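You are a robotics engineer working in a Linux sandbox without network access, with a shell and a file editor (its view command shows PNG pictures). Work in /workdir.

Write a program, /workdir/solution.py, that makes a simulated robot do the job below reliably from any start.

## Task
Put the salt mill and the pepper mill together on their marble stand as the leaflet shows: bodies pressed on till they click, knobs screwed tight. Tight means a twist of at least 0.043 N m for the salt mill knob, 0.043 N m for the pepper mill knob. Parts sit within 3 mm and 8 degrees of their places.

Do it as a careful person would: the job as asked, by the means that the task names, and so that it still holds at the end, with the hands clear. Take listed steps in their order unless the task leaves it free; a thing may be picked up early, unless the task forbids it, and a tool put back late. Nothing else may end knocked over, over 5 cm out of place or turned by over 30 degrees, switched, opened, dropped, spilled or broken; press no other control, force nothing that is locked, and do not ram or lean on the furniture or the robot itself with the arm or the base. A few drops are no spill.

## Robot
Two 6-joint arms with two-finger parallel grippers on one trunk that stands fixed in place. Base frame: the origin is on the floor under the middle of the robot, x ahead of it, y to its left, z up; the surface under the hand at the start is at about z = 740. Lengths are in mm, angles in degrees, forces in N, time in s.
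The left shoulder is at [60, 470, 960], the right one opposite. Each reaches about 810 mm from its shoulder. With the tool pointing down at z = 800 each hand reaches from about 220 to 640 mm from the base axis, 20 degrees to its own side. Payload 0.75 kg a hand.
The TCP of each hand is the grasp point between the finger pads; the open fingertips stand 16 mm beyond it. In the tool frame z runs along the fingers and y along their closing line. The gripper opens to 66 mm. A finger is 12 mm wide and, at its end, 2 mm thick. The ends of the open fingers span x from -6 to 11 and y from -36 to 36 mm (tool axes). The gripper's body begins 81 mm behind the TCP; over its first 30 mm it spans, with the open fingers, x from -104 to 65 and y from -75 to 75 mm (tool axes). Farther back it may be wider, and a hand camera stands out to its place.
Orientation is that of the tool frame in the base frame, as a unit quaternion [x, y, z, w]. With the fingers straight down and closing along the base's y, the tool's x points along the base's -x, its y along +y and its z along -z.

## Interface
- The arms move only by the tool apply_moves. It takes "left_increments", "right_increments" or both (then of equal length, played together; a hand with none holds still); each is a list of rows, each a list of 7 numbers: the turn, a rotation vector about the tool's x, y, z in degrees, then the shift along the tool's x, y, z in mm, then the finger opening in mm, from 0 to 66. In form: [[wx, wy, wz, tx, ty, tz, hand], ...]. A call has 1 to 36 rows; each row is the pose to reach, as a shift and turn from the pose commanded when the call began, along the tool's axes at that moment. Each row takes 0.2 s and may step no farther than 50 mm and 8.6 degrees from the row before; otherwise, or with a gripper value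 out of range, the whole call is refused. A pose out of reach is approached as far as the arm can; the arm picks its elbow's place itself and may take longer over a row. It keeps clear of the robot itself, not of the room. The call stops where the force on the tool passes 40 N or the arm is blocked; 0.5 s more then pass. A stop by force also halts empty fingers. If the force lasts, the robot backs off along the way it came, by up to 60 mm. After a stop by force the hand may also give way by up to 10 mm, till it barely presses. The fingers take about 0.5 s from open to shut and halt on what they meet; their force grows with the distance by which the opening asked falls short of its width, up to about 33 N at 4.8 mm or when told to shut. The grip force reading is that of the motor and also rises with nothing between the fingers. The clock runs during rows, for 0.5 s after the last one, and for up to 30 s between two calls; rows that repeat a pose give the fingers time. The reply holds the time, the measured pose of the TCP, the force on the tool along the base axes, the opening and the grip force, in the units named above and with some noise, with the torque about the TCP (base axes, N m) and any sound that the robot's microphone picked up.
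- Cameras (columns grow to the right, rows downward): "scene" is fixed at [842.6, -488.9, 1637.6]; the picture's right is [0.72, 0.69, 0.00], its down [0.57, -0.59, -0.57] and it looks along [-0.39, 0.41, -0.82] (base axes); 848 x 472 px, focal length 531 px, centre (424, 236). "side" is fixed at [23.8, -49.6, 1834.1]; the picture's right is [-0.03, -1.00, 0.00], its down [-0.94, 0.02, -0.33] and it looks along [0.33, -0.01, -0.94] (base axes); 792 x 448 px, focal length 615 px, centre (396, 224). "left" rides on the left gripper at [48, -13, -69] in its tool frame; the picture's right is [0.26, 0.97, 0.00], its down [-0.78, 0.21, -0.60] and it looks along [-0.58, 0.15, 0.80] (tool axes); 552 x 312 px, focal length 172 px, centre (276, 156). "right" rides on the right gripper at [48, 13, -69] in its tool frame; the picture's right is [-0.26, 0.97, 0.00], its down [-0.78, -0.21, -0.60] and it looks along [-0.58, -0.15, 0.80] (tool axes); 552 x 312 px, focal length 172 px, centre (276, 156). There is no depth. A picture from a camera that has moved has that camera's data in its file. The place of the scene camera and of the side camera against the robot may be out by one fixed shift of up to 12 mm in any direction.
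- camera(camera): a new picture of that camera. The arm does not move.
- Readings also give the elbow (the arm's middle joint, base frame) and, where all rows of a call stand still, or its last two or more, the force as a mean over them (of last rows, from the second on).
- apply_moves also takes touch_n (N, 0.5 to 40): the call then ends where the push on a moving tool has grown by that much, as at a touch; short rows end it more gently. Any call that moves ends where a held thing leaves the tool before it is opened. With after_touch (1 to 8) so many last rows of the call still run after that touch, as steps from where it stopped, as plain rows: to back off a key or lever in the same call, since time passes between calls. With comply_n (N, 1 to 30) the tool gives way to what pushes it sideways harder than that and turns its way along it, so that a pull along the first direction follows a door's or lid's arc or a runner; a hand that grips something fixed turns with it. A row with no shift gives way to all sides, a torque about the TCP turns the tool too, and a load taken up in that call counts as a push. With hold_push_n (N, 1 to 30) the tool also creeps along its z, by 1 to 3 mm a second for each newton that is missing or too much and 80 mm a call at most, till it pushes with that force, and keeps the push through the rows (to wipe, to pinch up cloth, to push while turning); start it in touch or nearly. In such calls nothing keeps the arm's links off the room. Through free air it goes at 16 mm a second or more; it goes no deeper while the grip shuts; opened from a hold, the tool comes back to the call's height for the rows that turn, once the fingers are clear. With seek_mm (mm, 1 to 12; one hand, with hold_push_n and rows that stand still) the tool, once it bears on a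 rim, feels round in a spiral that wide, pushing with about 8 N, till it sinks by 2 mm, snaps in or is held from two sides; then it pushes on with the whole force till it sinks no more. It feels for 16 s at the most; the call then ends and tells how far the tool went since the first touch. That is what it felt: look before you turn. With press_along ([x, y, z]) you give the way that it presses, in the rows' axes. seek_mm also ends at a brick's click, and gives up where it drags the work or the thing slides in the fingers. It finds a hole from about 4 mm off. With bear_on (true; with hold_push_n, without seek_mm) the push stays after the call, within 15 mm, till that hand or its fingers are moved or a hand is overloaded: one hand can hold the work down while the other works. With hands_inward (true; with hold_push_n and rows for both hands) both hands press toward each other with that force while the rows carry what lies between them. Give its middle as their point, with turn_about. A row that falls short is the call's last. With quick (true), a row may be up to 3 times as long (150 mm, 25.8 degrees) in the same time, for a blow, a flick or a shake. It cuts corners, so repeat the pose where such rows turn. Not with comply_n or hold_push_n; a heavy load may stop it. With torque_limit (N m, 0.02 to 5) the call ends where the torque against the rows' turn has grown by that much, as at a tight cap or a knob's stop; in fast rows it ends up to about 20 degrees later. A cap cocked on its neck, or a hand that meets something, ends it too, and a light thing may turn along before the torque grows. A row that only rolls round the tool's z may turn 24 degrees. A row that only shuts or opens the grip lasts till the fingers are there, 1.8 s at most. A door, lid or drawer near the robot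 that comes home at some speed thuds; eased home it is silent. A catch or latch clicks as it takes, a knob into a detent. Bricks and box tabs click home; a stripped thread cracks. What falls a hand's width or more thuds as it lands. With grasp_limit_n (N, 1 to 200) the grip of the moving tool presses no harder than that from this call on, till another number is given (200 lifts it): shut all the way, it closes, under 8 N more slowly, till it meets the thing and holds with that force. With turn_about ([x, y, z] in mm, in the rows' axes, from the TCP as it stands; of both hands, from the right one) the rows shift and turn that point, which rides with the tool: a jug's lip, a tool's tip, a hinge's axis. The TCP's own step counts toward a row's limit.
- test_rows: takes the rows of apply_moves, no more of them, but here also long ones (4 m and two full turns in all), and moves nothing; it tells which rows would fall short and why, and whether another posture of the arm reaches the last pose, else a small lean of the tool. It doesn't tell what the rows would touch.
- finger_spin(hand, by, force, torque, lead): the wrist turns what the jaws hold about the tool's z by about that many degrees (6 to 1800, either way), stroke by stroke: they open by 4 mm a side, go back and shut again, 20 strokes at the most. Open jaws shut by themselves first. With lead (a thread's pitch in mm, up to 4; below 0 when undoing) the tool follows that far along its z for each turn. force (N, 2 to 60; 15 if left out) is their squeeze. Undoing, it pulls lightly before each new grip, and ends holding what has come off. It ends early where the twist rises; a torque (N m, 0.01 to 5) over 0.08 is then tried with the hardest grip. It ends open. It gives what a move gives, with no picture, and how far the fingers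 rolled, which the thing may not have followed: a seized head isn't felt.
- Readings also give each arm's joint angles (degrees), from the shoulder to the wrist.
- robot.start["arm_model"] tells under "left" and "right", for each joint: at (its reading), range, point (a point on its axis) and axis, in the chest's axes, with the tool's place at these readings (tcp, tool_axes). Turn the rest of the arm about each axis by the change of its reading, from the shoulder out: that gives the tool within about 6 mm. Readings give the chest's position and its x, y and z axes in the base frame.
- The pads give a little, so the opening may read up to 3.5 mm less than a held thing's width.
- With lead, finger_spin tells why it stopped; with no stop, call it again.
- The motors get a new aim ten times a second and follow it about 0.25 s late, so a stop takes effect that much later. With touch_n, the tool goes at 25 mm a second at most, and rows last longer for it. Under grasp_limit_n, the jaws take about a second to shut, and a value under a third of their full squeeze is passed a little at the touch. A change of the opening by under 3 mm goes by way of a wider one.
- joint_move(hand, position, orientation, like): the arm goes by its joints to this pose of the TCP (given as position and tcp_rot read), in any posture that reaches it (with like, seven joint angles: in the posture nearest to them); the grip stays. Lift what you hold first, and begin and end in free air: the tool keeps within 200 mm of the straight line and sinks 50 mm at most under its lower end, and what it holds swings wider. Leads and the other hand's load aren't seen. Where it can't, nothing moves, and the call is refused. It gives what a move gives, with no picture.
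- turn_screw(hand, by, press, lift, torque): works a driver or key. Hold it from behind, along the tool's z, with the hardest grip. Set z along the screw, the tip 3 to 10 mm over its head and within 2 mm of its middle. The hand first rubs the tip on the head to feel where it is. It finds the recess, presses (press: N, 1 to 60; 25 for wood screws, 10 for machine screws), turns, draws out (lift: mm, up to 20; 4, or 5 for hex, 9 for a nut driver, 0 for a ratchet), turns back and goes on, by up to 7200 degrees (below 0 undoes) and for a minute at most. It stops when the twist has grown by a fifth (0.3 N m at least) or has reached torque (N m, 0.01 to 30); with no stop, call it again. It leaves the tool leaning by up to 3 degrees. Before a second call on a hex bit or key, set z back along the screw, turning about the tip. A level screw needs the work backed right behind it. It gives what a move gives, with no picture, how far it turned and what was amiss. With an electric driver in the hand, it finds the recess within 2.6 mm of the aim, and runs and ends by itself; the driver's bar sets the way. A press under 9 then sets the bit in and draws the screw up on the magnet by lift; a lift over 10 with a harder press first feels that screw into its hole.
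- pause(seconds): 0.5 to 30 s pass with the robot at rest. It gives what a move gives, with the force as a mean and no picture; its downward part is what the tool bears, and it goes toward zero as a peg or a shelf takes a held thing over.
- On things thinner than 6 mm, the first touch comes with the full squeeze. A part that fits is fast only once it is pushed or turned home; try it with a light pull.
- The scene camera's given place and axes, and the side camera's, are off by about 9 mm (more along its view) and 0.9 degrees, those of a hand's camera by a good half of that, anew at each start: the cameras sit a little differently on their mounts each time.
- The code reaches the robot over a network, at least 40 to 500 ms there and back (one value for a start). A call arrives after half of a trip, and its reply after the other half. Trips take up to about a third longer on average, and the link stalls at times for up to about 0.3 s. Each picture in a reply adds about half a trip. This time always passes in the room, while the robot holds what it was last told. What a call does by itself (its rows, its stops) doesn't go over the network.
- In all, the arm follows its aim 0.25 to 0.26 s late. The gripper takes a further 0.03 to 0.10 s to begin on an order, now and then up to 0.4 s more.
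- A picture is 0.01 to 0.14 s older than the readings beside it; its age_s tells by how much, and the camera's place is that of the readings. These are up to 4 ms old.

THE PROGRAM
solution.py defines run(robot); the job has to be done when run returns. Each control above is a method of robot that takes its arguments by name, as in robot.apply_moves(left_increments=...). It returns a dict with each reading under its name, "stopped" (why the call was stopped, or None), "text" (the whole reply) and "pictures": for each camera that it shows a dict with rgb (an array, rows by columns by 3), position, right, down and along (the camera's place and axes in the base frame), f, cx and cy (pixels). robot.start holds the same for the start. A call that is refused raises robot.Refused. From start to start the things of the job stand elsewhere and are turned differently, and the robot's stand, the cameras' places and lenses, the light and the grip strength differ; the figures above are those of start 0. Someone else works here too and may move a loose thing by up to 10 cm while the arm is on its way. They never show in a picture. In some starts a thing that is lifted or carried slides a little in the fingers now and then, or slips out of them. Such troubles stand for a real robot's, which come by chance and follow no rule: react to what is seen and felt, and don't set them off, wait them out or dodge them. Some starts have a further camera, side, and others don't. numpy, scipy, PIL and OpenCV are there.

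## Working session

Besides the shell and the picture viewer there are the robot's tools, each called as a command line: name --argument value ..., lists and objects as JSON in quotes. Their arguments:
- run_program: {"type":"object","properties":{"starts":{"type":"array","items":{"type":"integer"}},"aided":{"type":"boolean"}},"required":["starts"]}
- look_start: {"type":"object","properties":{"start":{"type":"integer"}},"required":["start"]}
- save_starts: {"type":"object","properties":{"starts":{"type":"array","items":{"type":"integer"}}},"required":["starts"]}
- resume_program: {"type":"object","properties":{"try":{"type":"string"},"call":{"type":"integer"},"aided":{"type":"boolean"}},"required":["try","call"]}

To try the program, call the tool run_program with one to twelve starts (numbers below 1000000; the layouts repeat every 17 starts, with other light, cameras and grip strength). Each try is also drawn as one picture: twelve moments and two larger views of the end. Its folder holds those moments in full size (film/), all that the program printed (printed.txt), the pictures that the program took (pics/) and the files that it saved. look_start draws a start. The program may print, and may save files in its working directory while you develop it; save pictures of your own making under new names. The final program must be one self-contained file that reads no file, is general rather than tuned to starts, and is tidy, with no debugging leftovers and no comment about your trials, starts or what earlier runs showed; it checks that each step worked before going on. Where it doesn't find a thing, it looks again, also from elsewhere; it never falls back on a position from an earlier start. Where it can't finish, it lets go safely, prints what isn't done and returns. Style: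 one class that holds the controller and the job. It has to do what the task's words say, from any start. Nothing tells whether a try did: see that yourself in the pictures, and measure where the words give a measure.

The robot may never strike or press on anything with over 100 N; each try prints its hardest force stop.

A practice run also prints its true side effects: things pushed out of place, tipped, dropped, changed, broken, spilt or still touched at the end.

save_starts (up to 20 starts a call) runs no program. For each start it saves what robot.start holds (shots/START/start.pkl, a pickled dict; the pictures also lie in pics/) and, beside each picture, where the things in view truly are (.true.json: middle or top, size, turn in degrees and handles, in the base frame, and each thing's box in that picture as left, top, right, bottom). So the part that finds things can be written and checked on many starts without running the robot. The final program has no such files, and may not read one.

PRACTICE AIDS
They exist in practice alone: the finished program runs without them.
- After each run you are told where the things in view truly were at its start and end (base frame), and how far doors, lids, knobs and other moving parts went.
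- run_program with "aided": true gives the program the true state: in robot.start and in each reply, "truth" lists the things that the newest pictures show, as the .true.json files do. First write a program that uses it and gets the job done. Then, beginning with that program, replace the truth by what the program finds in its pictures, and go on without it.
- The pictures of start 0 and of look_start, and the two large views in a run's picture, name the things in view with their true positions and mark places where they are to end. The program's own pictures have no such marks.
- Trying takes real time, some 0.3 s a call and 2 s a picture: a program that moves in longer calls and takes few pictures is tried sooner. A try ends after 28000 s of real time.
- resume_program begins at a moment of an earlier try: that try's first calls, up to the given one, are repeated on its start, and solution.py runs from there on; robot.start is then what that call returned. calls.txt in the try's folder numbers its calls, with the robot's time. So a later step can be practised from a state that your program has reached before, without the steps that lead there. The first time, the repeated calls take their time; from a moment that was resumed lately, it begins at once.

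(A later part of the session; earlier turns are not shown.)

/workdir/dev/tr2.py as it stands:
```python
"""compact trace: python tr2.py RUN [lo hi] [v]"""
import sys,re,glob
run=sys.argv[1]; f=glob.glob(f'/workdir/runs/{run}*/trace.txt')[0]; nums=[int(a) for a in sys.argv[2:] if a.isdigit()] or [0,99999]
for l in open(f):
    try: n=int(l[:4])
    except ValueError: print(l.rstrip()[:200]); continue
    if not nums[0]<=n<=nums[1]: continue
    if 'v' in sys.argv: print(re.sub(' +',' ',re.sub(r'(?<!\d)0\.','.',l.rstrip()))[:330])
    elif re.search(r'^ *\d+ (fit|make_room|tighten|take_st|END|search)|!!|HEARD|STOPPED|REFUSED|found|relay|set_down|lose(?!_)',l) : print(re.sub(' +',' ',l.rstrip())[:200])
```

```bash
cd /workdir/dev; cat src/b_shape.py; cat trace.py
```

```text
# ---------------------------------------------------------------- shapes

def lathe(section):
    """A round solid, from its half section (radius, height), listed counter-clockwise."""
    corners = np.array(section, float)
    sides = np.roll(corners, -1, 0) - corners
    normals = unit(sides[:, ::-1] * [1, -1])
    before = np.roll(normals, 1, 0)
    bends = np.arctan2(before[:, 0] * normals[:, 1] - before[:, 1] * normals[:, 0], (before * normals).sum(1))
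    radius, height = corners.max(0)
    cells = np.zeros((int(height * 4) + 17, int(radius * 4) + 9), np.uint8)
    filled = np.where(corners[:, :1] > 0, corners, corners - [2, 0])
    cv2.fillPoly(cells, [np.round((filled * 4 + [0, 8]) * 16).astype(np.int32)], 1, shift=4)
    return Record(corners=corners, sides=sides, normals=normals, before=before, bends=bends / RAD,
                  radius=radius, height=height, core=cv2.erode(cells, np.ones((3, 3))) > 0,
                  husk=cv2.dilate(cells, np.ones((7, 7))) > 0, outlines={})


def within(cells, points):
    """Which points lie in the cells of a round solid's section."""
    radius = np.minimum(np.hypot(points[..., 0], points[..., 1]) * 4 + 0.5, cells.shape[1] - 1)
    height = np.clip(points[..., 2] * 4 + 8.5, 0, cells.shape[0] - 1)
    return cells[height.astype(int), radius.astype(int)]


def lathe_outline(solid, eye, gap):
    """Points on the rims and flanks that an eye sees of a round solid; their tangents and normals."""
    off = math.hypot(eye[0], eye[1])
    key = (round(math.atan2(off, eye[2]) / RAD / 3), round(8 * math.log(math.hypot(off, eye[2]))), round(4 * math.log(gap)))
    if key not in solid.outlines:
        rounded = about(1, 3 * key[0] + 0.01)[:, 2] * math.exp(key[1] / 8)
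        solid.outlines[key] = trace_outline(solid, rounded, math.exp(key[2] / 4))
    return solid.outlines[key] @ about(2, math.atan2(eye[1], eye[0]) / RAD).T


def trace_outline(solid, eye, gap):
    """The same for an eye in the plane of x and z."""
    off = abs(eye[0])
    radius, height = solid.corners.T
    counts = np.where(radius > 0, np.maximum(np.round(np.pi * radius / gap), 3) * 2, 0).astype(int)
    rim, angle = spread_out(counts)
    sight = np.c_[off * np.cos(2 * np.pi * angle) - radius[rim], eye[2] - height[rim]]
    first, second = (solid.before[rim] * sight).sum(1) > 0, (solid.normals[rim] * sight).sum(1) > 0
    seen = (first != second) & (solid.bends[rim] > 0) | first & second & (np.abs(solid.bends[rim]) > 50)
    rim, angle = rim[seen], 2 * np.pi * angle[seen]

    rise = eye[2] - height
    cosine = (solid.normals[:, 0] * radius - solid.normals[:, 1] * rise) / (solid.normals[:, 0] * off + 1e-9)
    length = np.abs(solid.sides[:, 1] * off - solid.sides[:, 0] * rise * cosine) / np.hypot(off, rise)
    grazed = (solid.normals[:, 0] > 1e-3) & (np.abs(cosine) < 1)
    flank, share = spread_out(np.where(grazed, np.round(length / gap), 0).astype(int))
    half = np.arccos(cosine[flank])
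    flank, share = np.tile(flank, 2), np.tile(share, 2)

    angle = np.r_[angle, half, -half]
    cos, sin = np.cos(angle), np.sin(angle)
    points, tangents, normals = (np.c_[flat[:, 0] * cos, flat[:, 0] * sin, flat[:, 1]] for flat in (
        np.r_[solid.corners[rim], solid.corners[flank] + share[:, None] * solid.sides[flank]],
        solid.sides[np.r_[rim, flank]], np.r_[solid.before[rim] + solid.normals[rim], solid.normals[flank]]))
    tangents[:len(rim)] = np.c_[-sin, cos, 0 * cos][:len(rim)]
    steps = RAY_STEPS[RAY_STEPS < max(2 * solid.radius, solid.height)]
    hidden = within(solid.core, points[:, None] + unit(eye - points)[:, None] * steps[:, None]).any(1)
    return np.stack([points, unit(tangents), normals])[:, ~hidden]


def spread_out(counts):
    """For so many evenly spaced points on each of some curves: the curve and the share of its length."""
    which = np.repeat(np.arange(len(counts)), counts)
    return which, (np.arange(len(which)) - (np.cumsum(counts) - counts)[which] + 0.5) / counts[which]


def shape(solids=(), lines=(), box=None):
    """Round solids, each with its place; straight edges; and a bounding box.

    An edge is its start, its end, the way out of the shape, and the way that an eye must lie to see it.
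    """
    lines = np.array(lines, float).reshape(-1, 4, 3)
    ends = lines[:, :2].reshape(-1, 3)
    return Record(bounds=None if box is None else np.stack(grid(*box.T), 1), solids=solids, lines=lines, box=box, hulls=[ends], coiled=False, middle=ends.mean(0),
                  size=norm(ends - ends.mean(0)).max())


def part(*section, coiled=False, lying=90.0):
    """A shape that is one round solid. Its girth is the outer radius at each height."""
    solid = lathe(section)
    if coiled:
        solid.bends = np.sign(solid.bends)
    heights = np.arange(0.25, solid.height, 0.5)
    radii = np.array([np.nonzero(solid.husk[int(4 * z + 8)])[0].max(initial=3) / 4 - 0.75 for z in heights])
    levels = np.unique(solid.corners[:, 1])
    circle = about(2, np.arange(0, 360, 20))[:, :, 0]
    hulls = [np.concatenate([circle * np.interp(z + inward, heights, radii) + UP * z for z, inward in ((low, 1), (high, -1))])
             for low, high in zip(levels, levels[1:])]
    skin = [circle[::2] * radii[i] + UP * heights[i] for i in np.linspace(2, len(radii) - 1, 2 + len(radii) // 20, dtype=int)]
    bounds = np.stack(grid([-solid.radius, solid.radius], [-solid.radius, solid.radius], [0, solid.height]), 1)
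    return Record(skin=np.concatenate(skin), bounds=bounds, solids=[(np.zeros(3), solid)], lines=np.zeros((0, 4, 3)), box=None, hulls=hulls, coiled=coiled, lying=lying,
                  radius=solid.radius, height=solid.height, girth=(heights, radii),
                  middle=UP * solid.height / 2, size=np.hypot(solid.radius, solid.height / 2))


def plate(length, width, depth, corner, solids=()):
    """A slab below the origin, with rounded corners."""
    half, lines = np.array([length, width, 0]) / 2, []
    for out in np.array([[1, 0, 0], [0, 1, 0], [-1, 0, 0], [0, -1, 0]]):
        along = np.cross(UP, out) * (half - corner)
        ends = np.array([out * half - along, out * half + along])
        lines += [[*ends, out + UP, UP], [*(ends - UP * depth), out - UP, out - 0.3 * UP]]
    return shape(solids, lines, np.array([-half - UP * depth, half]))


def outline(form, eye, gap):
    """Points on the edges that an eye sees of a shape, their tangents and their normals."""
    pieces = []
    if len(form.lines):
        start, end, outward, facing = np.moveaxis(form.lines, 1, 0)
        seen, way = ((eye - start) * facing).sum(1) >= 0, end - start
        line, share = spread_out(seen * np.minimum(norm(way) / gap, 30).astype(int))
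        pieces.append(np.stack([start[line] + share[:, None] * way[line], unit(way)[line], outward[line]]))
    for place, solid in form.solids:
        pieces.append(lathe_outline(solid, eye - place, gap))
        pieces[-1][0] += place
    return np.concatenate(pieces, 1)


def blocks(solid, eye, points):
    """Which points a round solid hides from an eye, all in the solid's axes."""
    rays, far = unit(eye - points), norm(eye - points)
    middle, size = UP * solid.height / 2, np.hypot(solid.radius, solid.height / 2) + 1
    nearest = ((middle - points) * rays).sum(1)
    hidden = (norm(points + nearest[:, None] * rays - middle) < size) & (nearest > -size)
    if hidden.any():
        steps = nearest[hidden, None] + np.arange(-size, size, 1.8)
        inside = within(solid.husk, points[hidden, None] + steps[..., None] * rays[hidden, None])
        hidden[hidden] = (inside & (steps > 3) & (steps < far[hidden, None])).any(1)
    return hidden


def loft(*levels):
    """Corners of a convex piece of the gripper, from rectangles (z, x from, x to, y from, y to)."""
    return np.array([(x, y, z) for z, *spans in levels for x in spans[:2] for y in spans[2:]], float)


def both_fingers(points, opening):
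    """Points of the finger on the +y side, measured from its tip's inner face, for both fingers."""
    return [(points + [0, opening / 2, 0]) * [1, sign, 1] for sign in (1, -1)]


@functools.cache
def hand_skin(opening):
    """Points all over the gripper, and how much room each needs."""
    points = []
    for corners in [finger for piece in FINGER for finger in both_fingers(piece, opening)] + PALM:
        box, gap = corners.reshape(2, 2, 2, 3), 6 - 0.11 * corners[:, 2].mean()
        shares = np.array(grid(*(np.linspace(0, 1, int(norm(np.diff(box, axis=i)).max() / gap) + 2) for i in range(3))))
        shares = shares[:, (shares % 1 == 0).any(0)]
        points.append(np.einsum("in,jn,kn,ijkd->nd", *np.stack([1 - shares, shares], 1), box))
    points = np.concatenate(points)
    return points, np.clip(0.09 * (5 - points[:, 2]), 0, 10)


def finger_shape(opening):
    ends = both_fingers(FINGER_EDGES[:, :2], opening)
    return shape(lines=[np.concatenate([end, FINGER_EDGES[:, 2:] * [1, sign, 1]], 1)
                        for end, sign in zip(ends, (1, -1))])


FINGER_EDGES = np.array([[(9.99, 2.48, 14.59), (16.6, 15.91, -17.55), (1, 1, 0.5), (0, 0, 0)],
                         [(8.0, 0.01, 15.64), (0.0, 0.04, 15.47), (0, -1, 1), (0, 0, 0)],
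                         [(-1.08, 0.43, 11.7), (-20.68, 5.79, -41.38), (-1, -1, 0.3), (0, 0, 0)]])
FINGER = [loft((15.6, -0.5, 10, 0, 2.3), (-38, -20, 21, 5.4, 24)),
          loft((-38, -20, 21, 5.4, 24), (-48, -24, 30, 6.3, 25)),
          loft((-48, -24, 30, 6.3, 25), (-58, -24, 28, 7.3, 26)),
          loft((-58, -24, 22, 7.3, 26), (-72, -22, 22, 8, 27))]
PALM = [loft((-72, -20, 27, -76, 76), (-97, -20, 27, -76, 76)),
        loft((-84, -37, 10, -22, 22), (-130, -65, 30, -30, 30)),
        loft((-88, -106, -65, -24, 24), (-132, -115, -65, -24, 24)),
        loft((-62, 40, 65, -26, 26), (-94, 30, 65, -26, 26)),
        loft((-130, -34, 34, -34, 34), (-225, -34, 34, -34, 34))]
RAY_STEPS = np.array([1, 2, 3, 4.5, 6, 8, 10, 12, 14.5, 17, 20, 23, 26, 30, 34, 38, 43, 48, 54, 60, 68, 76, 86, 96])

# The shaft's rod is square, so its width depends on the side from which it is seen.
SHAFTS = [part((0, 0), (1.5, 0.4), (2.4, 1.8), (2.4, 8), (11.2, 8), (6.3, 21.5), (rod, 21.5), (rod, 136), (2.3, 140),
               (2.3, 154), (1.3, 155), (0, 155), lying=93.6) for rod in (3.0, 3.35, 3.7, 4.15)]
SHAPES = {
    "foot": part((0, 0), (26.2, 0), (27, 1), (27, 11.8), (20.3, 11.8), (20.3, 18), (17.8, 18), (17.8, 10), (3.1, 10),
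                 (3.1, 2), (0, 2)),
    "shaft": SHAFTS[2],
    "ring": part((12.7, 0.4), (16.8, 0.4), (17, 18), (12.7, 18)),
    "spring": part((0, 0), (6.1, 0), (6.1, 22), (0, 22), coiled=True),
    "body": part((21, 0), (26.5, 0), (26.4, 12), (25.3, 22), (23.1, 35), (21.2, 48), (21.3, 58), (22.3, 68),
                 (23.9, 79), (25.3, 88), (24.4, 100), (13.6, 99.8), (13.6, 30), (21, 20)),
    "bush": part((3.9, 0), (13.5, 0), (13.5, 7.3), (19, 7.3), (19, 16), (3.9, 16)),
    "top": part((3.2, 0), (22.3, 0), (23.7, 8), (25.6, 16), (25.3, 20), (24.1, 25.4), (21.2, 29.5), (15.1, 32.7),
                (8, 34), (3.2, 34)),
    "knob": part((0, 0), (6.7, 0), (8.4, 1.5), (8.4, 14.7), (5.5, 18.6), (0, 18.6)),
}
SEATS = {"salt": np.array([-52.0, 6.4, 0.0]), "pepper": np.array([52.0, 6.4, 0.0])}
SEAT_RIM = lathe([(28, 2), (30.8, 2), (30.8, 4.9), (28, 4.9)])
SHAPES["stand"] = plate(199.4, 99.4, 17.5, 4, [(place, SEAT_RIM) for place in SEATS.values()])
SHAPES["socket"] = part((0, 0), (14, 0), (14, 9), (0, 9))
SHAPES["seat"] = part(*SEAT_RIM.corners)
SHAPES["board"] = plate(270, 240, 12, 14)
SHAPES["leaflet"] = shape(lines=[[(0, -210, 0), (0, 210, 0), -UP, 0 * UP]]
                          + [[(0, y, 0), (0, y, 297), (0, y / 210, 0), 0 * UP] for y in (-210, 210)],
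                          box=np.array([[0, -210, 0], [120, 210, 297]]))
LEAFLET_LEAN = 28.0
TABLE, BOARD_TOP, STAND_TOP = 740.0, 752.0, 758.0


# ---------------------------------------------------------------- pictures

def new_view(rgb, focal, centre, **more):
    """A picture as logarithmic brightness and colour, with a field of its edges' directions."""
    mix = np.float32([[1 / 3, 1 / 3, 1 / 3], [0.8, -0.8, 0], [0.3, 0.3, -0.6]])
    image = cv2.GaussianBlur(np.log(rgb.astype(np.float32) + 25) @ mix.T, (0, 0), 0.6)
    field, noise = edge_field(image)
    return Record(rgb=rgb, image=image, noise=noise, field=field, focal=focal, centre=centre,
                  cover=np.full(image.shape[:2], np.inf, np.float32), **more)


def edge_field(image, noise=None):
    """The direction of the edges at each pixel, as long as they are clear, and the image's noise."""
    dx, dy = cv2.Sobel(image, cv2.CV_32F, 1, 0) / 8, cv2.Sobel(image, cv2.CV_32F, 0, 1) / 8
    xx, xy, yy = (cv2.GaussianBlur((a * b).sum(2), (0, 0), 0.6) for a, b in ((dx, dx), (dx, dy), (dy, dy)))
    noise = noise or float(np.sqrt(np.percentile((xx + yy)[:200:2, ::2], 35)))
    return np.dstack([xx - yy, 2 * xy]) / (xx + yy + (4 * noise) ** 2)[..., None], noise


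def coil_view(view, depth):
    """A view in which wire coils at about that depth are solid and bright, and plain edges are gone."""
    size = max(5, 2 * round(2.5 * view.focal / depth) + 1)
    disc, light = cv2.getStructuringElement(cv2.MORPH_ELLIPSE, (size, size)), view.image[..., 0].copy()
    busy = cv2.morphologyEx(light, cv2.MORPH_CLOSE, disc) - cv2.morphologyEx(light, cv2.MORPH_OPEN, disc)
    image = np.dstack([cv2.GaussianBlur(np.minimum(4 * busy, 1), (0, 0), 0.8) / np.float32(1.414)] * 2)
    return Record(**{**vars(view), "image": image, "field": edge_field(image, 0.025)[0], "noise": 0.025, "clues": {}})


def project(view, points):
    """Pixels of points given in the camera's axes."""
    scale = view.focal / np.maximum(points[..., 2], 3.0)
    return np.stack([view.centre[0] + points[..., 0] * scale, view.centre[1] + points[..., 1] * scale], -1)


def lookup(image, pixels):
    """An image's values at pixels; zero outside it."""
    flat = np.ascontiguousarray(pixels.reshape(-1, pixels.shape[-2], 2), np.float32)
    values = cv2.remap(image, flat, None, cv2.INTER_LINEAR, borderMode=cv2.BORDER_CONSTANT)
    return values.reshape(pixels.shape[:-1] + image.shape[2:])


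def edges_of(view, form, local, spacing=2.5):
    """The edges that a shape with this pose in the camera's axes should make in a view."""
    middle = apply(local, form.middle)
    gap = spacing * max(middle[2], 60) / view.focal
    own, tangents, normals = outline(form, invert(local)[:3, 3], gap)
    points = apply(local, own)
    pixels = project(view, points)
    across = unit(project(view, points + 0.1 * tangents @ local[:3, :3].T) - pixels)[:, ::-1] * [1, -1]
    outward = project(view, points + 0.1 * normals @ local[:3, :3].T) - pixels
    across *= np.where((outward * across).sum(1) < 0, -1, 1)[:, None]
    return Record(own=own, points=points, pixels=pixels, across=across)


def keep(edges, chosen):
    return Record(**{name: values[chosen] for name, values in vars(edges).items()})


def in_sight(view, pixels, depth):
    """Which pixels lie in the picture with no gripper in front of that depth."""
    height, width = view.cover.shape
    column, row = np.moveaxis(np.round(np.clip(pixels, 0, [width - 1, height - 1])).astype(int), -1, 0)
    inside = (column > 1) & (row > 1) & (column < width - 2) & (row < height - 2)
    return inside & (view.cover[row, column] > depth)


def point_rates(edges, local):
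    """How the edges' points move before the camera with a small step of their shape (points, 3, 6)."""
    shifts = np.broadcast_to(local[:3, :3], (len(edges.own), 3, 3))
    return np.concatenate([shifts, np.cross(edges.own[:, None], shifts) * RAD], 2)


def pixel_rates(view, points, rates):
    """The same for their pixels (points, 2, 6)."""
    depth = points[:, 2, None, None]
    return (rates[:, :2] - points[:, :2, None] / depth * rates[:, 2:]) * view.focal / depth


def doubled(across):
    """Directions in the form of a view's field, which is the same for opposite ones."""
    return np.stack([across[..., 0] ** 2 - across[..., 1] ** 2, 2 * across[..., 0] * across[..., 1]], -1)


def agreement(field, pixels, codes):
    """How well a field matches the edges' directions at their pixels."""
    values = lookup(field, pixels)
    return values[..., 0] * codes[..., 0] + values[..., 1] * codes[..., 1]


def best_step(view, field, points, codes, rates, spread, random):
    """Searches the likely steps of a shape for the one at which its edges match a field best."""
    sizes, axes = np.linalg.eigh(spread)
    root = axes * np.sqrt(np.maximum(sizes, 0))
    every = slice(None, None, 1 + len(codes) // 90)
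    moves, points, codes = rates[every] @ root, points[every], codes[every]
    shifts = pixel_rates(view, points, moves).reshape(-1, 6)
    effect, ways = np.linalg.eigh(shifts.T @ shifts / len(points))
    effect = np.sqrt(np.maximum(effect, 1e-9))
    tries, blur = np.zeros((1, 6)), max(effect[-1] / 3, 0.7)
    scale, count = 1.3 * (effect > 0.3), 1500 if effect[-1] > 2 else 300
    while True:
        around = random.standard_normal((len(tries), count // len(tries), 6)) * scale @ ways.T
        tries = np.r_[tries, (tries[:, None] + around).reshape(-1, 6)]
        soft = cv2.GaussianBlur(field, (0, 0), blur) if blur > 0.8 else field
        pixels = project(view, points + (tries @ moves.reshape(-1, 6).T).reshape(len(tries), -1, 3))
        match = agreement(soft, pixels, codes).mean(1)
        score = match / max(match.max(), 0.02) - 0.012 * (tries ** 2).sum(1)
        tries = tries[np.argsort(-score)[:10]]
        if blur < 0.5:
            return root @ tries[0]
        scale, blur, count = np.minimum(1.2 * blur / effect, 0.6) * (effect > 0.3), blur / 1.6, 500


def find_edges(view, edges, window):
    """How far across each expected edge the picture's edge lies, and how clear that is."""
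    reach = np.arange(-window - 1, window + 1.01, 0.5)
    along = edges.across[:, ::-1] * [1, -1]
    strip = lookup(view.image, edges.pixels[:, None, None] + along[:, None, None] * np.array([-1.2, 0, 1.2])[:, None, None]
                   + edges.across[:, None, None] * reach[:, None])
    change = strip[:, :, 2:] - strip[:, :, :-2]
    slope, reach = norm(change.mean(1)), reach[2:-2]
    peaks = (slope[:, 1:-1] >= slope[:, 2:]) & (slope[:, 1:-1] > slope[:, :-2])
    worth = peaks * slope[:, 1:-1] / (slope[:, 1:-1] + 4 * view.noise) * np.exp(-(reach / window) ** 2)
    best, each = worth.argmax(1), np.arange(len(worth))
    low, top, high = (slope[each, best + i] for i in range(3))
    offsets = reach[best] + 0.25 * (low - high) / np.minimum(low - 2 * top + high, -1e-9)
    turned = agreement(view.field, (edges.pixels + edges.across * reach[best, None])[None], doubled(edges.across))[0]
    return np.clip(offsets, -window, window), (worth[each, best] > 0) * np.clip(1.3 * turned, 0, 1)


def weigh_edges(rates, across, offsets, weights):
    """Information on a shape's step from its edges' offsets, allowing for errors that edges share."""
    rows = np.c_[rates, across, np.ones(len(rates))]
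    weights = weights / (0.3 ** 2 * max(1, weights.sum() / 30))
    information, pull = rows.T @ (rows * weights[:, None]), rows.T @ (weights * offsets)
    shared = information[:6, 6:] @ np.linalg.inv(information[6:, 6:] + np.diag([0.12 ** -2] * 2 + [0.2 ** -2]))
    return information[:6, :6] - shared @ information[6:, :6], pull[:6] - shared @ pull[6:]


def headings_at(tilt, count):
    """Tilts of one size about evenly spread level axes."""
    return tilt * about(2, np.arange(count) * 360 / count)[:, :2, 0]


STANDING = np.r_[np.zeros((1, 2)), headings_at(22, 6)]
REST_TILTS = {"foot": STANDING, "top": STANDING, "bush": STANDING, "shaft": headings_at(90, 36),
              "body": np.r_[STANDING, headings_at(90, 18)], "knob": np.r_[STANDING, headings_at(90, 8)],
              "ring": np.r_[STANDING, headings_at(90, 12)[:6]], "spring": np.r_[STANDING[:1], headings_at(90, 12)[:6]]}
# Radius and height of a circle on each part; its brightness and yellowness against the table, for each mill.
TONES = {"foot": ((23, 12), (0.08, -0.02), (-1.03, -0.04)), "shaft": ((7, 15), (-0.1, 0.05), (-0.9, 0.03)),
         "ring": ((15, 18), (0.1, -0.03), (-0.73, -0.02)), "spring": ((3, 11), (-0.47, 0.02), (-0.47, 0.02)),
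         "body": ((12, 50), (-0.15, 0.06), (-1.05, 0.07)), "bush": ((12, 16), (-0.32, -0.04), (-0.32, -0.04)),
         "top": ((18, 26), (0.14, -0.01), (-1.03, 0.06)), "knob": ((5, 13), (-0.22, 0.0), (-0.57, 0.35))}
AREA = np.array([[236, 740], [-630, 630]])


# The leaflet's steps. Each part is gripped at "hold" above its bottom, where it is "width" across. The other heights
# are those of its bottom above the stand: it ends at "rest", the fingers let it go at "release", and the free hand
# looks at "watch". On its way down it passes "gates": a height, what it meets there, and how far off it may be.
ROD_TIP = 157
PARTS = {
    "foot": Record(hold=13, width=53.1, rest=0, release=2.8, watch=10, gates=[(5, "stand", 1)]),
    "shaft": Record(hold=80, width=5.0, rest=2, release=2, watch=20, gates=[(9.5, "foot", 0.9)]),
    "ring": Record(hold=11, width=32.9, rest=10, release=27, watch=30, gates=[(ROD_TIP, "shaft", 4)]),
    "spring": Record(hold=13, width=11.9, rest=23, release=37, watch=157, gates=[(ROD_TIP, "shaft", 1.6)]),
    "body": Record(hold=88, width=49.0, rest=12, release=12, watch=30,
                   gates=[(ROD_TIP, "shaft", 5), (28, "foot", 1.8), (18, "foot", 1.1)]),
    "bush": Record(hold=14, width=36.7, rest=105, release=108.5, watch=140,
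                   gates=[(ROD_TIP, "shaft", 1.2), (112, "body", 1.3)]),
    "top": Record(hold=18, width=50.6, rest=113, release=113, watch=145, gates=[(ROD_TIP, "shaft", 1.1)]),
    "knob": Record(hold=11, width=16.0, rest=152, release=152, watch=157, gates=[(ROD_TIP, "shaft", 0.9)]),
}
PINCH = pose([3, 0, 9])
GRASP_TILTS = np.array([-55, -45, -35, -25, -10, 0, 15, 25, 30, 35, 40, 45, 50, 55, 65, 75])
ALL_TILTS = np.array([-135, -120, -105, -90, -60, 60, 90, 105, 120, 135])
# How top and knob are gripped to screw them together; heights are above the top's bottom.
SCREWING = {"top": Record(height=17, tilts=(-90, -80, -70, 60, 70, 80, 90), flat=0.07, sense=1, opening=62, force=20),
            "knob": Record(height=46, tilts=np.arange(-75, 76, 7.5), flat=0, sense=-1, opening=28, force=15)}
STROKE_STEP, AWKWARD = 7.5, 25
# A thing is taken to be there from one match of its edges on, and to be gone below another.
PRESENT, GONE = 0.25, 0.1
STANDOFF, HOVER, LINK_RADIUS, ABOVE_ALL = 90, 30, 48, 930
# Places from which the left hand overlooks its side of the table: x, y, heading and tilt.
OUTLOOKS = np.array([(270, 440, 0, -20), (340, 470, 30, -15), (440, 450, -10, -15), (500, 400, -35, -5),
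                     (490, 190, -15, 0), (420, 70, -45, 5), (300, 20, -60, -10), (290, 100, -40, -10),
                     (370, 160, 15, -10), (260, 200, -5, -25), (340, 300, -65, -15)])


def opening_for(kind):
    return min(66, max(round(PARTS[kind].width + 15), 30))


def grasps(height, heading, tilt):
    """Tool poses, in a round part's axes, that pinch it at a height."""
    return pose(UP * height, pointing(heading, tilt)) @ invert(PINCH)


def backed(tool, distance):
    """A tool pose drawn back along the fingers."""
    return tool @ pose(-UP * distance)


def retreat_from(tool):
    """The poses by which open fingers leave a part that they have put down."""
    return [shifted(backed(tool, way), UP * 4) for way in (30, 70)]


def squared(frame):
    """The pose of a round part, turned about its axis so that its y is level."""
    return frame @ pose(axes=about(2, np.arctan2(frame[2, 1], frame[2, 0]) / RAD * (lean(frame) > 4)))



# ======== development hooks ========
import pickle, time, traceback, os, sys
cv2.setNumThreads(1)
np.set_printoptions(precision=2, suppress=True, linewidth=200)
class Tap:
    def __init__(s, robot):
        s.r=robot; s.start=robot.start; s.Refused=robot.Refused; s.truth=robot.start.get('truth'); s.n=0; s.t=0; s.pics=0
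        s.log=[('start',{},s.strip(robot.start))]
    def strip(s,r):
        d={k:v for k,v in r.items() if k not in('pictures','text')}
        d['pictures']={c:{k:v for k,v in p.items() if k!='rgb'} for c,p in r['pictures'].items()}
        return d
    def __getattr__(s,name):
        def f(**kw):
            try: r=getattr(s.r,name)(**kw)
            except s.Refused as e: say('REFUSED',name,str(e)[:150]); raise
            s.n+=1; s.t=r.get('time_s',s.t); s.log.append((name,kw,s.strip(r)))
            if 'truth' in r: s.truth=r['truth']
            if r.get('heard'): say('HEARD',r['heard'])
            if r.get('stopped'): say('STOPPED',r['stopped'])
            return r
        return f
LOG=open('trace.txt','w',buffering=1); DEPTH=[0]; TAP=[None]; TRACKS=[]; PEND=[]; T0=time.time()
def flush():
    if PEND: LOG.write('%4d %s. %s\n'%(TAP[0].n,' '*DEPTH[0],' '.join(PEND))); PEND.clear()
def say(*a):
    flush(); LOG.write('%4d %s%s\n'%(TAP[0].n,' '*DEPTH[0],' '.join(('%.2f'%x if isinstance(x,float) else str(x)) for x in a)))
def nm(x):
    if isinstance(x,Record): return getattr(x,'side',None) or ((getattr(x,'mill',None) or '')[:1].upper()+x.kind if hasattr(x,'kind') else '')
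    if isinstance(x,(str,int,float)): return x if not isinstance(x,float) else round(x,1)
    return ''
def hook(name,after=None,quiet=False):
    f=getattr(MillJob,name)
    def g(s,*a,**k):
        if not quiet: say(name,*[nm(x) for x in a if nm(x)!=''],'[t%.0f r%.0f c%.0f]'%(TAP[0].t,time.time()-T0,time.process_time()) if DEPTH[0]<2 else '')
        DEPTH[0]+=1
        try:
            r=f(s,*a,**k)
            if after: after(s,r,*a)
            return r
        except RuntimeError as e:
            if not getattr(e,'said',0): say('!!',str(e)); e.said=1
            raise
        finally: flush(); DEPTH[0]-=1
    setattr(MillJob,name,g)
def true_of(s,t):
    m=apply(s.frame(t),t.form.middle); c=[x for x in TAP[0].truth or [] if t.kind in x['name']]
    if not c: return ''
    n=min(c,key=lambda x:norm(np.array(x['centre'])-m))
    return 'T%s/%d'%(str(np.array(n['centre']).astype(int)).replace('  ',' '),n['tilt']) if norm(np.array(n['centre'])-m)<60 else ''
def a_track(s,r,view,node,*a):
    if r is not None and node.kind not in('board','tool') and DEPTH[0]<9 and not getattr(s,'hush',0): PEND.append('%s%s%.2f'%(view.arm.side[0]+':',nm(node)[:4],r))
    if hasattr(node,'form'): TRACKS.append((getattr(view,'n',-1),view.arm.side,node.kind,s.relation(node,view.arm.camera)[0],r))
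def _track(f):
    def g(s,view,node,*a,**k):
        r=f(s,view,node,*a,**k); a_track(s,r,view,node); return r
    return g
MillJob.track=_track(MillJob.track)
def _pic(f):
    def g(s,arm):
        v=f(s,arm); v.n=TAP[0].n; return v
    return g
MillJob.picture=_pic(MillJob.picture)
def _hush(f):
    def g(s,*a):
        s.hush=1
        try: r=f(s,*a)
        finally: s.hush=0
        if r: say('found',*['%s%.2f%s'%(nm(t)[:4],t.merit,'/%.0f'%lean(s.frame(t)) if lean(s.frame(t))>3 else '') for t in r],'missing',s.missing())
        return r
    return g
MillJob.find_things=_hush(MillJob.find_things); MillJob.calibrate=_hush(MillJob.calibrate)
def a_watch(s,r,arms,part,*a):
    g=getattr(s,'guide','stand')
    try: b,h=s.offset(part,g)
    except RuntimeError: return
    PEND.append('=> %s h%.1f l%.1f %s %s'%(b,h,lean(s.frame(part)),true_of(s,part),true_of(s,s.thing(g,part.mill)) if g!='stand' else ''))
    if hasattr(s,'twists'): PEND.append('Mz %.2f %.2f'%s.twists); del s.twists
def _steer(f):
    def g(s,arm,part,guide,height,*a,**k):
        s.guide=guide; r=f(s,arm,part,guide,height,*a,**k); b,h=s.offset(part,guide)
        PEND.append('>%.1f:%.1f(%.1f,F%.0f)'%(height,h,norm(b),arm.force[2])); return r
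    return g
MillJob.steer=_steer(MillJob.steer)
def a_plan(s,r,*a):
    if np.isfinite(r.cost): PEND.append('plan %s t%.0f o%.0f c%.1f'%(r.arm.side[0],np.degrees(np.arccos(-r.hold[2,2]))*(1 if r.hold[2,0]<=0 else -1),r.opening,r.cost))
    else: PEND.append('noplan')
for n in 'fell_into_place lower take_stock search identify close_looks fit make_room relay pick set_down insert thread twist_home press inspect tighten lose'.split(): hook(n)
hook('watch',a_watch,True); hook('plan_transfer',a_plan,True)
hook('pinch',lambda s,r,arm,*a:PEND.append('w%.1f'%arm.width),True)
hook('plan_view',lambda s,r,*a:PEND.append('view' if r is not None else 'NOVIEW'),True)
hook('plan_screwing',lambda s,r,*a:PEND.append('hold %s %s stroke %d c%.0f'%(r.hands[0].kind,r.hands[0].arm.side,7.5*(len(r.stroke)-1),r.cost)),True)
def run(robot):
    TAP[0]=robot=Tap(robot); job=MillJob(robot)
    try: job.run()
    except Exception: say(traceback.format_exc()); print(traceback.format_exc()[-600:])
    finally:
        say('END t%.0f r%.0f c%.0f'%(robot.t,time.time()-T0,time.process_time()))
        pickle.dump(robot.log,open('log.pkl','wb')); pickle.dump(TRACKS,open('tracks.pkl','wb'))
```

```bash
cd /workdir/dev; python tr2.py 035_start1; cat crop.py; cat ed.py
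```

```text
 4 take_stock [t6 r2 c0]
 94 found Psha0.37/4 Ssha0.25 Pfoo0.41 Sfoo0.30 Ptop0.52 Stop0.08/18 Sbus0.30 Pbus0.11/36 Pbod0.43 Sbod0.26 Pkno0.27 Skno0.19 Srin0.42 Prin0.39 Sspr0.37 Pspr0.21 missing []
 170 lose Sshaft
 170 lose Sfoot
 170 lose Stop
 170 lose Sbush
 170 lose Pbush
 170 lose Sbody
 170 lose Pknob
 170 lose Sknob
 170 lose Pspring
 170 found Ssha0.37 Sfoo0.27 Stop0.17 Sbus0.26 Pbus0.17/36 Sbod0.29 Pkno0.39 Skno0.14 Pspr0.05 missing []
 170 make_room top salt [t218 r170 c65]
 170 relay Stop 74 [t218 r170 c65]
 170 !! there is no way to bring the top to its place
 170 make_room top salt [t218 r170 c65]
 170 relay Stop 74 [t218 r170 c65]
 170 !! there is no way to bring the top to its place
 170 make_room top salt [t218 r171 c65]
 170 relay Stop 74 [t218 r171 c65]
 170 !! there is no way to bring the top to its place
 170 fit foot salt [t218 r171 c65]
 222 fit foot pepper [t293 r219 c70]
 268 fit shaft salt [t339 r254 c73]
 310 !! the shaft does not sit right
 314 fit shaft salt [t393 r292 c81]
 357 fit shaft pepper [t440 r327 c87]
 361 lose Pspring
 361 !! the spring is not where it was
 363 fit shaft pepper [t450 r333 c88]
 405 found Pspr0.21 missing []
 413 lose Pspring
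 413 found Pspr0.18 missing []
 476 fit ring salt [t566 r414 c100]
 530 fit ring pepper [t626 r458 c104]
 535 !! the ring has to be taken another way
 538 fit ring pepper [t641 r467 c107]
 542 !! the ring has to be taken another way
 544 fit ring pepper [t652 r474 c109]
 547 !! the ring has to be taken another way
 549 fit ring pepper [t663 r481 c111]
 552 !! the ring has to be taken another way
 554 fit ring pepper [t673 r488 c113]
 558 !! the ring has to be taken another way
 560 fit ring pepper [t684 r495 c115]
 616 fit spring salt [t746 r546 c120]
 672 fit spring pepper [t807 r597 c124]
 735 fit body salt [t870 r670 c128]
 739 lose Sbody
 739 !! the body is not where it was
 741 fit body salt [t882 r680 c131]
 763 found Sbod0.14/83 missing []
 771 lose Sbody
 771 found Sbod0.33/92 missing []
 776 lose Sbody
 776 !! the body is not where it was
 779 fit body salt [t932 r714 c138]
 822 found Sbod0.19/91 missing []
 830 lose Sbody
 830 found Sbod0.25/91 missing []
 905 HEARD snap
 917 fit body pepper [t1078 r828 c157]
 920 lose Pbody
 920 !! the body is not where it was
 922 fit body pepper [t1088 r834 c159]
 944 found Pbod0.46 missing []
 961 REFUSED joint_move it found no way there; nothing moved
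1012 HEARD snap
1023 fit bush salt [t1189 r912 c167]
1078 fit bush pepper [t1246 r971 c172]
1198 fit top salt [t1341 r1109 c182]
1198 relay Stop 74 [t1341 r1110 c182]
1198 !! there is no way to bring the top to its place
1198 fit top salt [t1341 r1110 c182]
1198 relay Stop 74 [t1341 r1110 c183]
1198 !! there is no way to bring the top to its place
1198 fit top salt [t1341 r1110 c183]
1198 relay Stop 74 [t1341 r1110 c183]
1198 !! there is no way to bring the top to its place
1198 fit top salt [t1341 r1111 c183]
1198 relay Stop 74 [t1341 r1111 c184]
1198 !! there is no way to bring the top to its place
1198 fit top salt [t1341 r1111 c184]
1198 relay Stop 74 [t1341 r1111 c184]
1198 !! there is no way to bring the top to its place
1198 fit top salt [t1341 r1112 c184]
1198 relay Stop 74 [t1341 r1112 c185]
1198 !! there is no way to bring the top to its place
1198 fit top pepper [t1341 r1112 c185]
1261 fit knob pepper [t1405 r1172 c189]
1265 lose Pknob
1265 !! the knob is not where it was
1267 fit knob pepper [t1415 r1178 c190]
1289 found Pkno0.30 missing []
1297 lose Pknob
1297 found Pkno0.36 missing []
1344 tighten pepper [t1497 r1235 c196]
1972 !! the pepper knob does not go down
1981 tighten pepper [t2617 r3406 c225]
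2300 END t3197 r4888 c240
"""python crop.py RUN KIND out n1 n2 ... : zoomed crops, plain and with model overlay"""
from off import *
import os
@functools.cache
def files_of(run):
    L=pickle.load(open(f'/workdir/runs/{run}/log.pkl','rb')); ns=[n for n,l in enumerate(L) if l[0]=='camera']
    fs=sorted(glob.glob(f'/workdir/runs/{run}/pics/*.png'),key=lambda f:int(os.path.basename(f).split('_')[0]))
    fs=[f for f in fs if not os.path.basename(f).startswith('000_')]
    if len(fs)!=len(ns): print('pics',len(fs),'calls',len(ns))
    return dict(zip(ns[::-1],fs[::-1]))
def picture_of(run,n,side):
    f=files_of(run)[n]; assert side in f; return cv2.imread(f)[:,:,::-1].copy()
def tracks(run):
    L=pickle.load(open(f'/workdir/runs/{run}/log.pkl','rb')); P=L[0][2]['pictures']
    return pickle.load(open(f'/workdir/runs/{run}/tracks.pkl','rb')),P
def view_of(run,n,side,P):
    p=P[side]; return new_view(picture_of(run,n,side),float(p['f']),np.float32([p['cx'],p['cy']])-.5)
def crop(v,items,size=330,pad=10,over=True,gamma=.7):
    px=np.concatenate([edges_of(v,SHAPES[k],loc).pixels for k,loc in items[:1]]); px=np.clip(px,0,[551,311]); c=(px.min(0)+px.max(0))/2; h=np.ptp(px,axis=0).max()/2+pad; s=size/(2*h)
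    M=np.array([[s,0,size/2-s*c[0]],[0,s,size/2-s*c[1]]]); im=cv2.warpAffine((255*(v.rgb[:,:,::-1]/255.)**gamma).astype(np.uint8),M,(size,size),flags=cv2.INTER_CUBIC)
    if over:
        for (k,loc),col in zip(items,[(0,255,0)]+[(255,200,0)]*20):
            for u in edges_of(v,SHAPES[k],loc).pixels: cv2.circle(im,tuple(np.round((M[:,:2]@u+M[:,2])*8).astype(int)),7,col,-1,cv2.LINE_AA,3)
    return im
if __name__=='__main__':
    run,kind,out=sys.argv[1:4]; T,P=tracks(run); A=[];B=[]
    for n in map(int,sys.argv[4:]):
        t=[t for t in T if t[0]==n and t[2]==kind]
        if not t: print('none',n); continue
        t=min(t,key=lambda t:norm(t[3][:3,3])); v=view_of(run,n,t[1],P)
        items=[(kind,t[3])]+[(u[2],u[3]) for u in T if u[0]==n and u is not t and u[2] in PARTS]
        A.append(crop(v,items,over=False)); B.append(crop(v,items)); cv2.putText(B[-1],'%d %.2f'%(n,t[4] or 0),(4,14),0,.5,(0,0,255),1)
    k=min(len(A),4); sheet(sum([A[i:i+k]+[A[0]*0]*(k-len(A[i:i+k]))+B[i:i+k]+[A[0]*0]*(k-len(A[i:i+k])) for i in range(0,len(A),k)],[]),out,k)
def sub(f,a,b):
    p='/workdir/dev/src/'+[x for x in __import__('os').listdir('/workdir/dev/src') if x.startswith(f)][0]
    s=open(p).read(); assert s.count(a)==1,(f,s.count(a),a); open(p,'w').write(s.replace(a,b))
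def put(f,name,text):
    """replace method `name` by text"""
    import re
    p='/workdir/dev/src/'+[x for x in __import__('os').listdir('/workdir/dev/src') if x.startswith(f)][0]
    s=open(p).read(); a=s.index('    def '+name+'('); m=re.search(r'\n(    def |    # ---|    @|\ndef )',s[a+5:]); b=a+5+m.start()+1 if m else len(s)
    open(p,'w').write(s[:a]+(text.strip('\n')+'\n\n' if text.strip() else '')+s[b:])
```

```bash
cd /workdir/dev; python tr2.py 035_start0; grep -n "Mz" ../runs/035_start0/trace.txt | sed 's/.*=> //' | cut -c1-110
```

```text
 4 take_stock [t6 r2 c0]
 94 found Psha0.35 Ssha0.33 Sfoo0.47 Pfoo0.45 Ptop0.52 Stop0.20 Sbus0.36 Pbus0.29 Pbod0.51 Sbod0.40 Skno0.33 Pkno0.28 Srin0.43 Prin0.42 Sspr0.36 Pspr0.22 missing []
 137 lose Stop
 137 lose Pbush
 137 lose Sknob
 137 lose Pknob
 137 lose Pspring
 137 found Stop0.12 Pbus0.31 Pkno0.40 Skno0.26 Pspr0.18 missing []
 137 fit foot salt [t174 r124 c41]
 182 fit foot pepper [t234 r162 c45]
 236 fit shaft salt [t284 r200 c50]
 283 fit shaft pepper [t334 r235 c55]
 335 fit ring salt [t385 r275 c61]
 392 fit ring pepper [t446 r317 c68]
 446 fit spring salt [t502 r356 c72]
 462 REFUSED joint_move it found no way there; nothing moved
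 503 fit spring pepper [t562 r402 c77]
 556 fit body salt [t617 r448 c80]
 633 HEARD snap
 644 fit body pepper [t694 r525 c87]
 657 REFUSED joint_move it found no way there; nothing moved
 714 HEARD snap
 725 fit bush salt [t766 r604 c94]
 787 fit bush pepper [t823 r664 c98]
 852 fit top salt [t881 r727 c104]
 911 fit top pepper [t940 r785 c110]
 972 fit knob salt [t995 r835 c115]
1018 tighten salt [t1041 r872 c120]
1255 fit knob pepper [t1552 r1797 c152]
1271 REFUSED joint_move it found no way there; nothing moved
1273 REFUSED joint_move it found no way there; nothing moved
1304 tighten pepper [t1602 r1838 c155]
1654 END t2197 r3071 c171
[0.41 0.06] h151.3 l1.9 T[431 -86 920]/0 T[431 -86 838]/0 Mz 0.05 -0.04
[0.37 0.19] h152.1 l2.0 T[431 -86 919]/0 T[431 -86 838]/0 Mz 0.01 -0.05
[0.09 0.37] h151.1 l2.3 T[430 -86 919]/0 T[430 -87 838]/0 Mz 0.01 -0.03
[0.08 0.42] h151.9 l2.6 T[431 -87 919]/0 T[431 -87 837]/0 Mz 0.04 -0.06
[0.1  0.63] h150.7 l2.9 T[431 -87 919]/0 T[431 -87 837]/0 Mz 0.01 -0.01
[0.06 0.6 ] h151.2 l3.1 T[431 -87 918]/0 T[431 -87 837]/0 Mz 0.03 -0.02
[0.14 0.58] h151.4 l3.3 T[431 -87 918]/0 T[431 -87 838]/0 Mz 0.02 -0.02
[-0.19  0.62] h150.7 l3.2 T[431 -87 918]/0 T[431 -87 838]/0 Mz 0.01 -0.03
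[-0.32  0.62] h150.6 l3.3 T[431 -87 918]/0 T[431 -87 837]/0 Mz 0.03 0.02
[-0.33  0.57] h150.5 l3.3 T[431 -87 917]/0 T[431 -87 837]/0 Mz 0.00 -0.03
[-0.38  0.61] h150.6 l3.4 T[431 -87 917]/0 T[431 -87 838]/0 Mz 0.01 -0.02
[-0.31  0.57] h150.6 l3.5 T[431 -87 917]/0 T[431 -87 838]/0 Mz 0.03 -0.06
[-0.28  0.53] h150.2 l3.6 T[431 -87 917]/0 T[431 -87 837]/0 Mz -0.02 -0.03
[-0.21  0.47] h150.4 l3.5 T[431 -86 916]/0 T[431 -86 837]/0 Mz 0.03 0.02
[-0.03  0.53] h150.0 l3.6 T[431 -86 916]/0 T[431 -86 838]/0 Mz 0.01 -0.03
[0.01 0.57] h149.4 l3.6 T[431 -87 916]/0 T[431 -87 837]/0 Mz 0.05 -0.02
[-0.08  0.83] h147.7 l4.1 T[431 -86 915]/0 T[431 -86 837]/0 Mz 0.06 -0.03
[-0.17  0.87] h147.7 l4.3 T[431 -87 915]/0 T[431 -86 838]/0 Mz 0.02 -0.01
[-0.33  0.91] h147.7 l4.6 T[430 -87 915]/0 T[430 -87 838]/0 Mz 0.12 -0.05
[-0.4   0.87] h147.3 l4.6 T[430 -87 915]/0 T[430 -87 838]/0 Mz 0.09 -0.03
[-0.41  0.86] h147.4 l4.7 T[430 -87 915]/0 T[430 -87 838]/0 Mz 0.08 -0.03
[-0.45  0.87] h147.5 l4.7 T[430 -87 915]/0 T[430 -87 838]/0 Mz 0.13 -0.01
[-0.39  0.82] h147.5 l4.7 T[431 -87 915]/0 T[431 -87 838]/0 Mz 0.12 -0.04
[0.85 0.42] h153.1 l4.7  T[533 -64 838]/0 Mz 0.10 0.01
[0.87 0.67] h151.5 l4.0  T[533 -63 838]/0 Mz 0.08 0.05
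[0.88 0.71] h151.3 l4.0  T[533 -64 838]/0 Mz 0.09 0.03
[0.94 0.8 ] h151.4 l3.9  T[533 -63 838]/0 Mz 0.09 0.07
[0.91 0.94] h150.7 l3.9  T[533 -63 838]/0 Mz 0.13 0.04
[0.9  0.96] h150.4 l4.1  T[533 -63 838]/0 Mz 0.06 0.00
[0.89 1.04] h150.6 l4.2  T[533 -63 838]/0 Mz 0.11 0.01
[0.9  1.13] h150.8 l4.2  T[533 -63 838]/1 Mz 0.09 -0.01
[0.89 1.16] h150.9 l4.1  T[533 -63 838]/1 Mz 0.10 0.00
[0.98 1.24] h152.0 l4.1  T[533 -63 838]/0 Mz 0.08 -0.04
[0.82 1.19] h151.1 l4.1  T[533 -63 838]/0 Mz 0.08 0.02
[0.87 1.26] h150.7 l4.0  T[533 -63 838]/0 Mz 0.03 -0.03
[0.91 1.63] h149.7 l4.2  T[533 -63 838]/0 Mz 0.06 0.07
[0.9  1.66] h149.3 l4.3  T[533 -63 838]/0 Mz 0.07 0.02
[0.86 1.66] h149.2 l4.8  T[533 -63 838]/0 Mz 0.12 0.05
[0.85 1.6 ] h148.9 l4.9  T[533 -63 838]/0 Mz 0.12 0.08
[0.79 1.39] h148.5 l5.2  T[532 -64 838]/0 Mz 0.12 -0.01
[0.8  1.35] h148.8 l5.4  T[533 -63 838]/0 Mz 0.10 -0.02
[0.87 1.41] h149.0 l5.3  T[533 -63 838]/1 Mz 0.12 0.02
[0.82 1.42] h148.6 l5.4  T[533 -63 838]/0 Mz 0.10 -0.06
[0.85 1.48] h148.7 l5.3  T[533 -63 838]/1 Mz 0.09 -0.01
[0.83 1.43] h148.5 l5.4  T[533 -63 838]/0 Mz 0.10 0.00
[0.75 1.36] h148.5 l5.4  T[533 -63 838]/0 Mz 0.17 -0.02
[0.81 1.32] h148.4 l5.4  T[533 -63 838]/0 Mz 0.11 -0.04
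[0.9  1.23] h148.6 l5.4  T[533 -63 838]/0 Mz 0.13 -0.06
[0.79 1.3 ] h148.5 l5.3  T[533 -63 838]/0 Mz 0.08 0.04
[0.85 1.31] h148.4 l5.3  T[533 -63 838]/0 Mz 0.12 -0.05
[0.79 1.33] h148.3 l5.3  T[533 -63 838]/0 Mz 0.17 -0.01
[0.68 1.3 ] h148.4 l5.3  T[532 -64 838]/0 Mz 0.15 0.00
[0.7  1.25] h148.4 l5.4  T[532 -63 837]/0 Mz 0.18 -0.06
[0.72 1.23] h148.6 l5.5  T[532 -63 838]/0 Mz 0.19 -0.03
[0.72 1.22] h148.5 l5.5  T[532 -63 838]/0 Mz 0.14 -0.09
[0.78 1.28] h148.5 l5.6  T[532 -63 838]/0 Mz 0.21 -0.04
```

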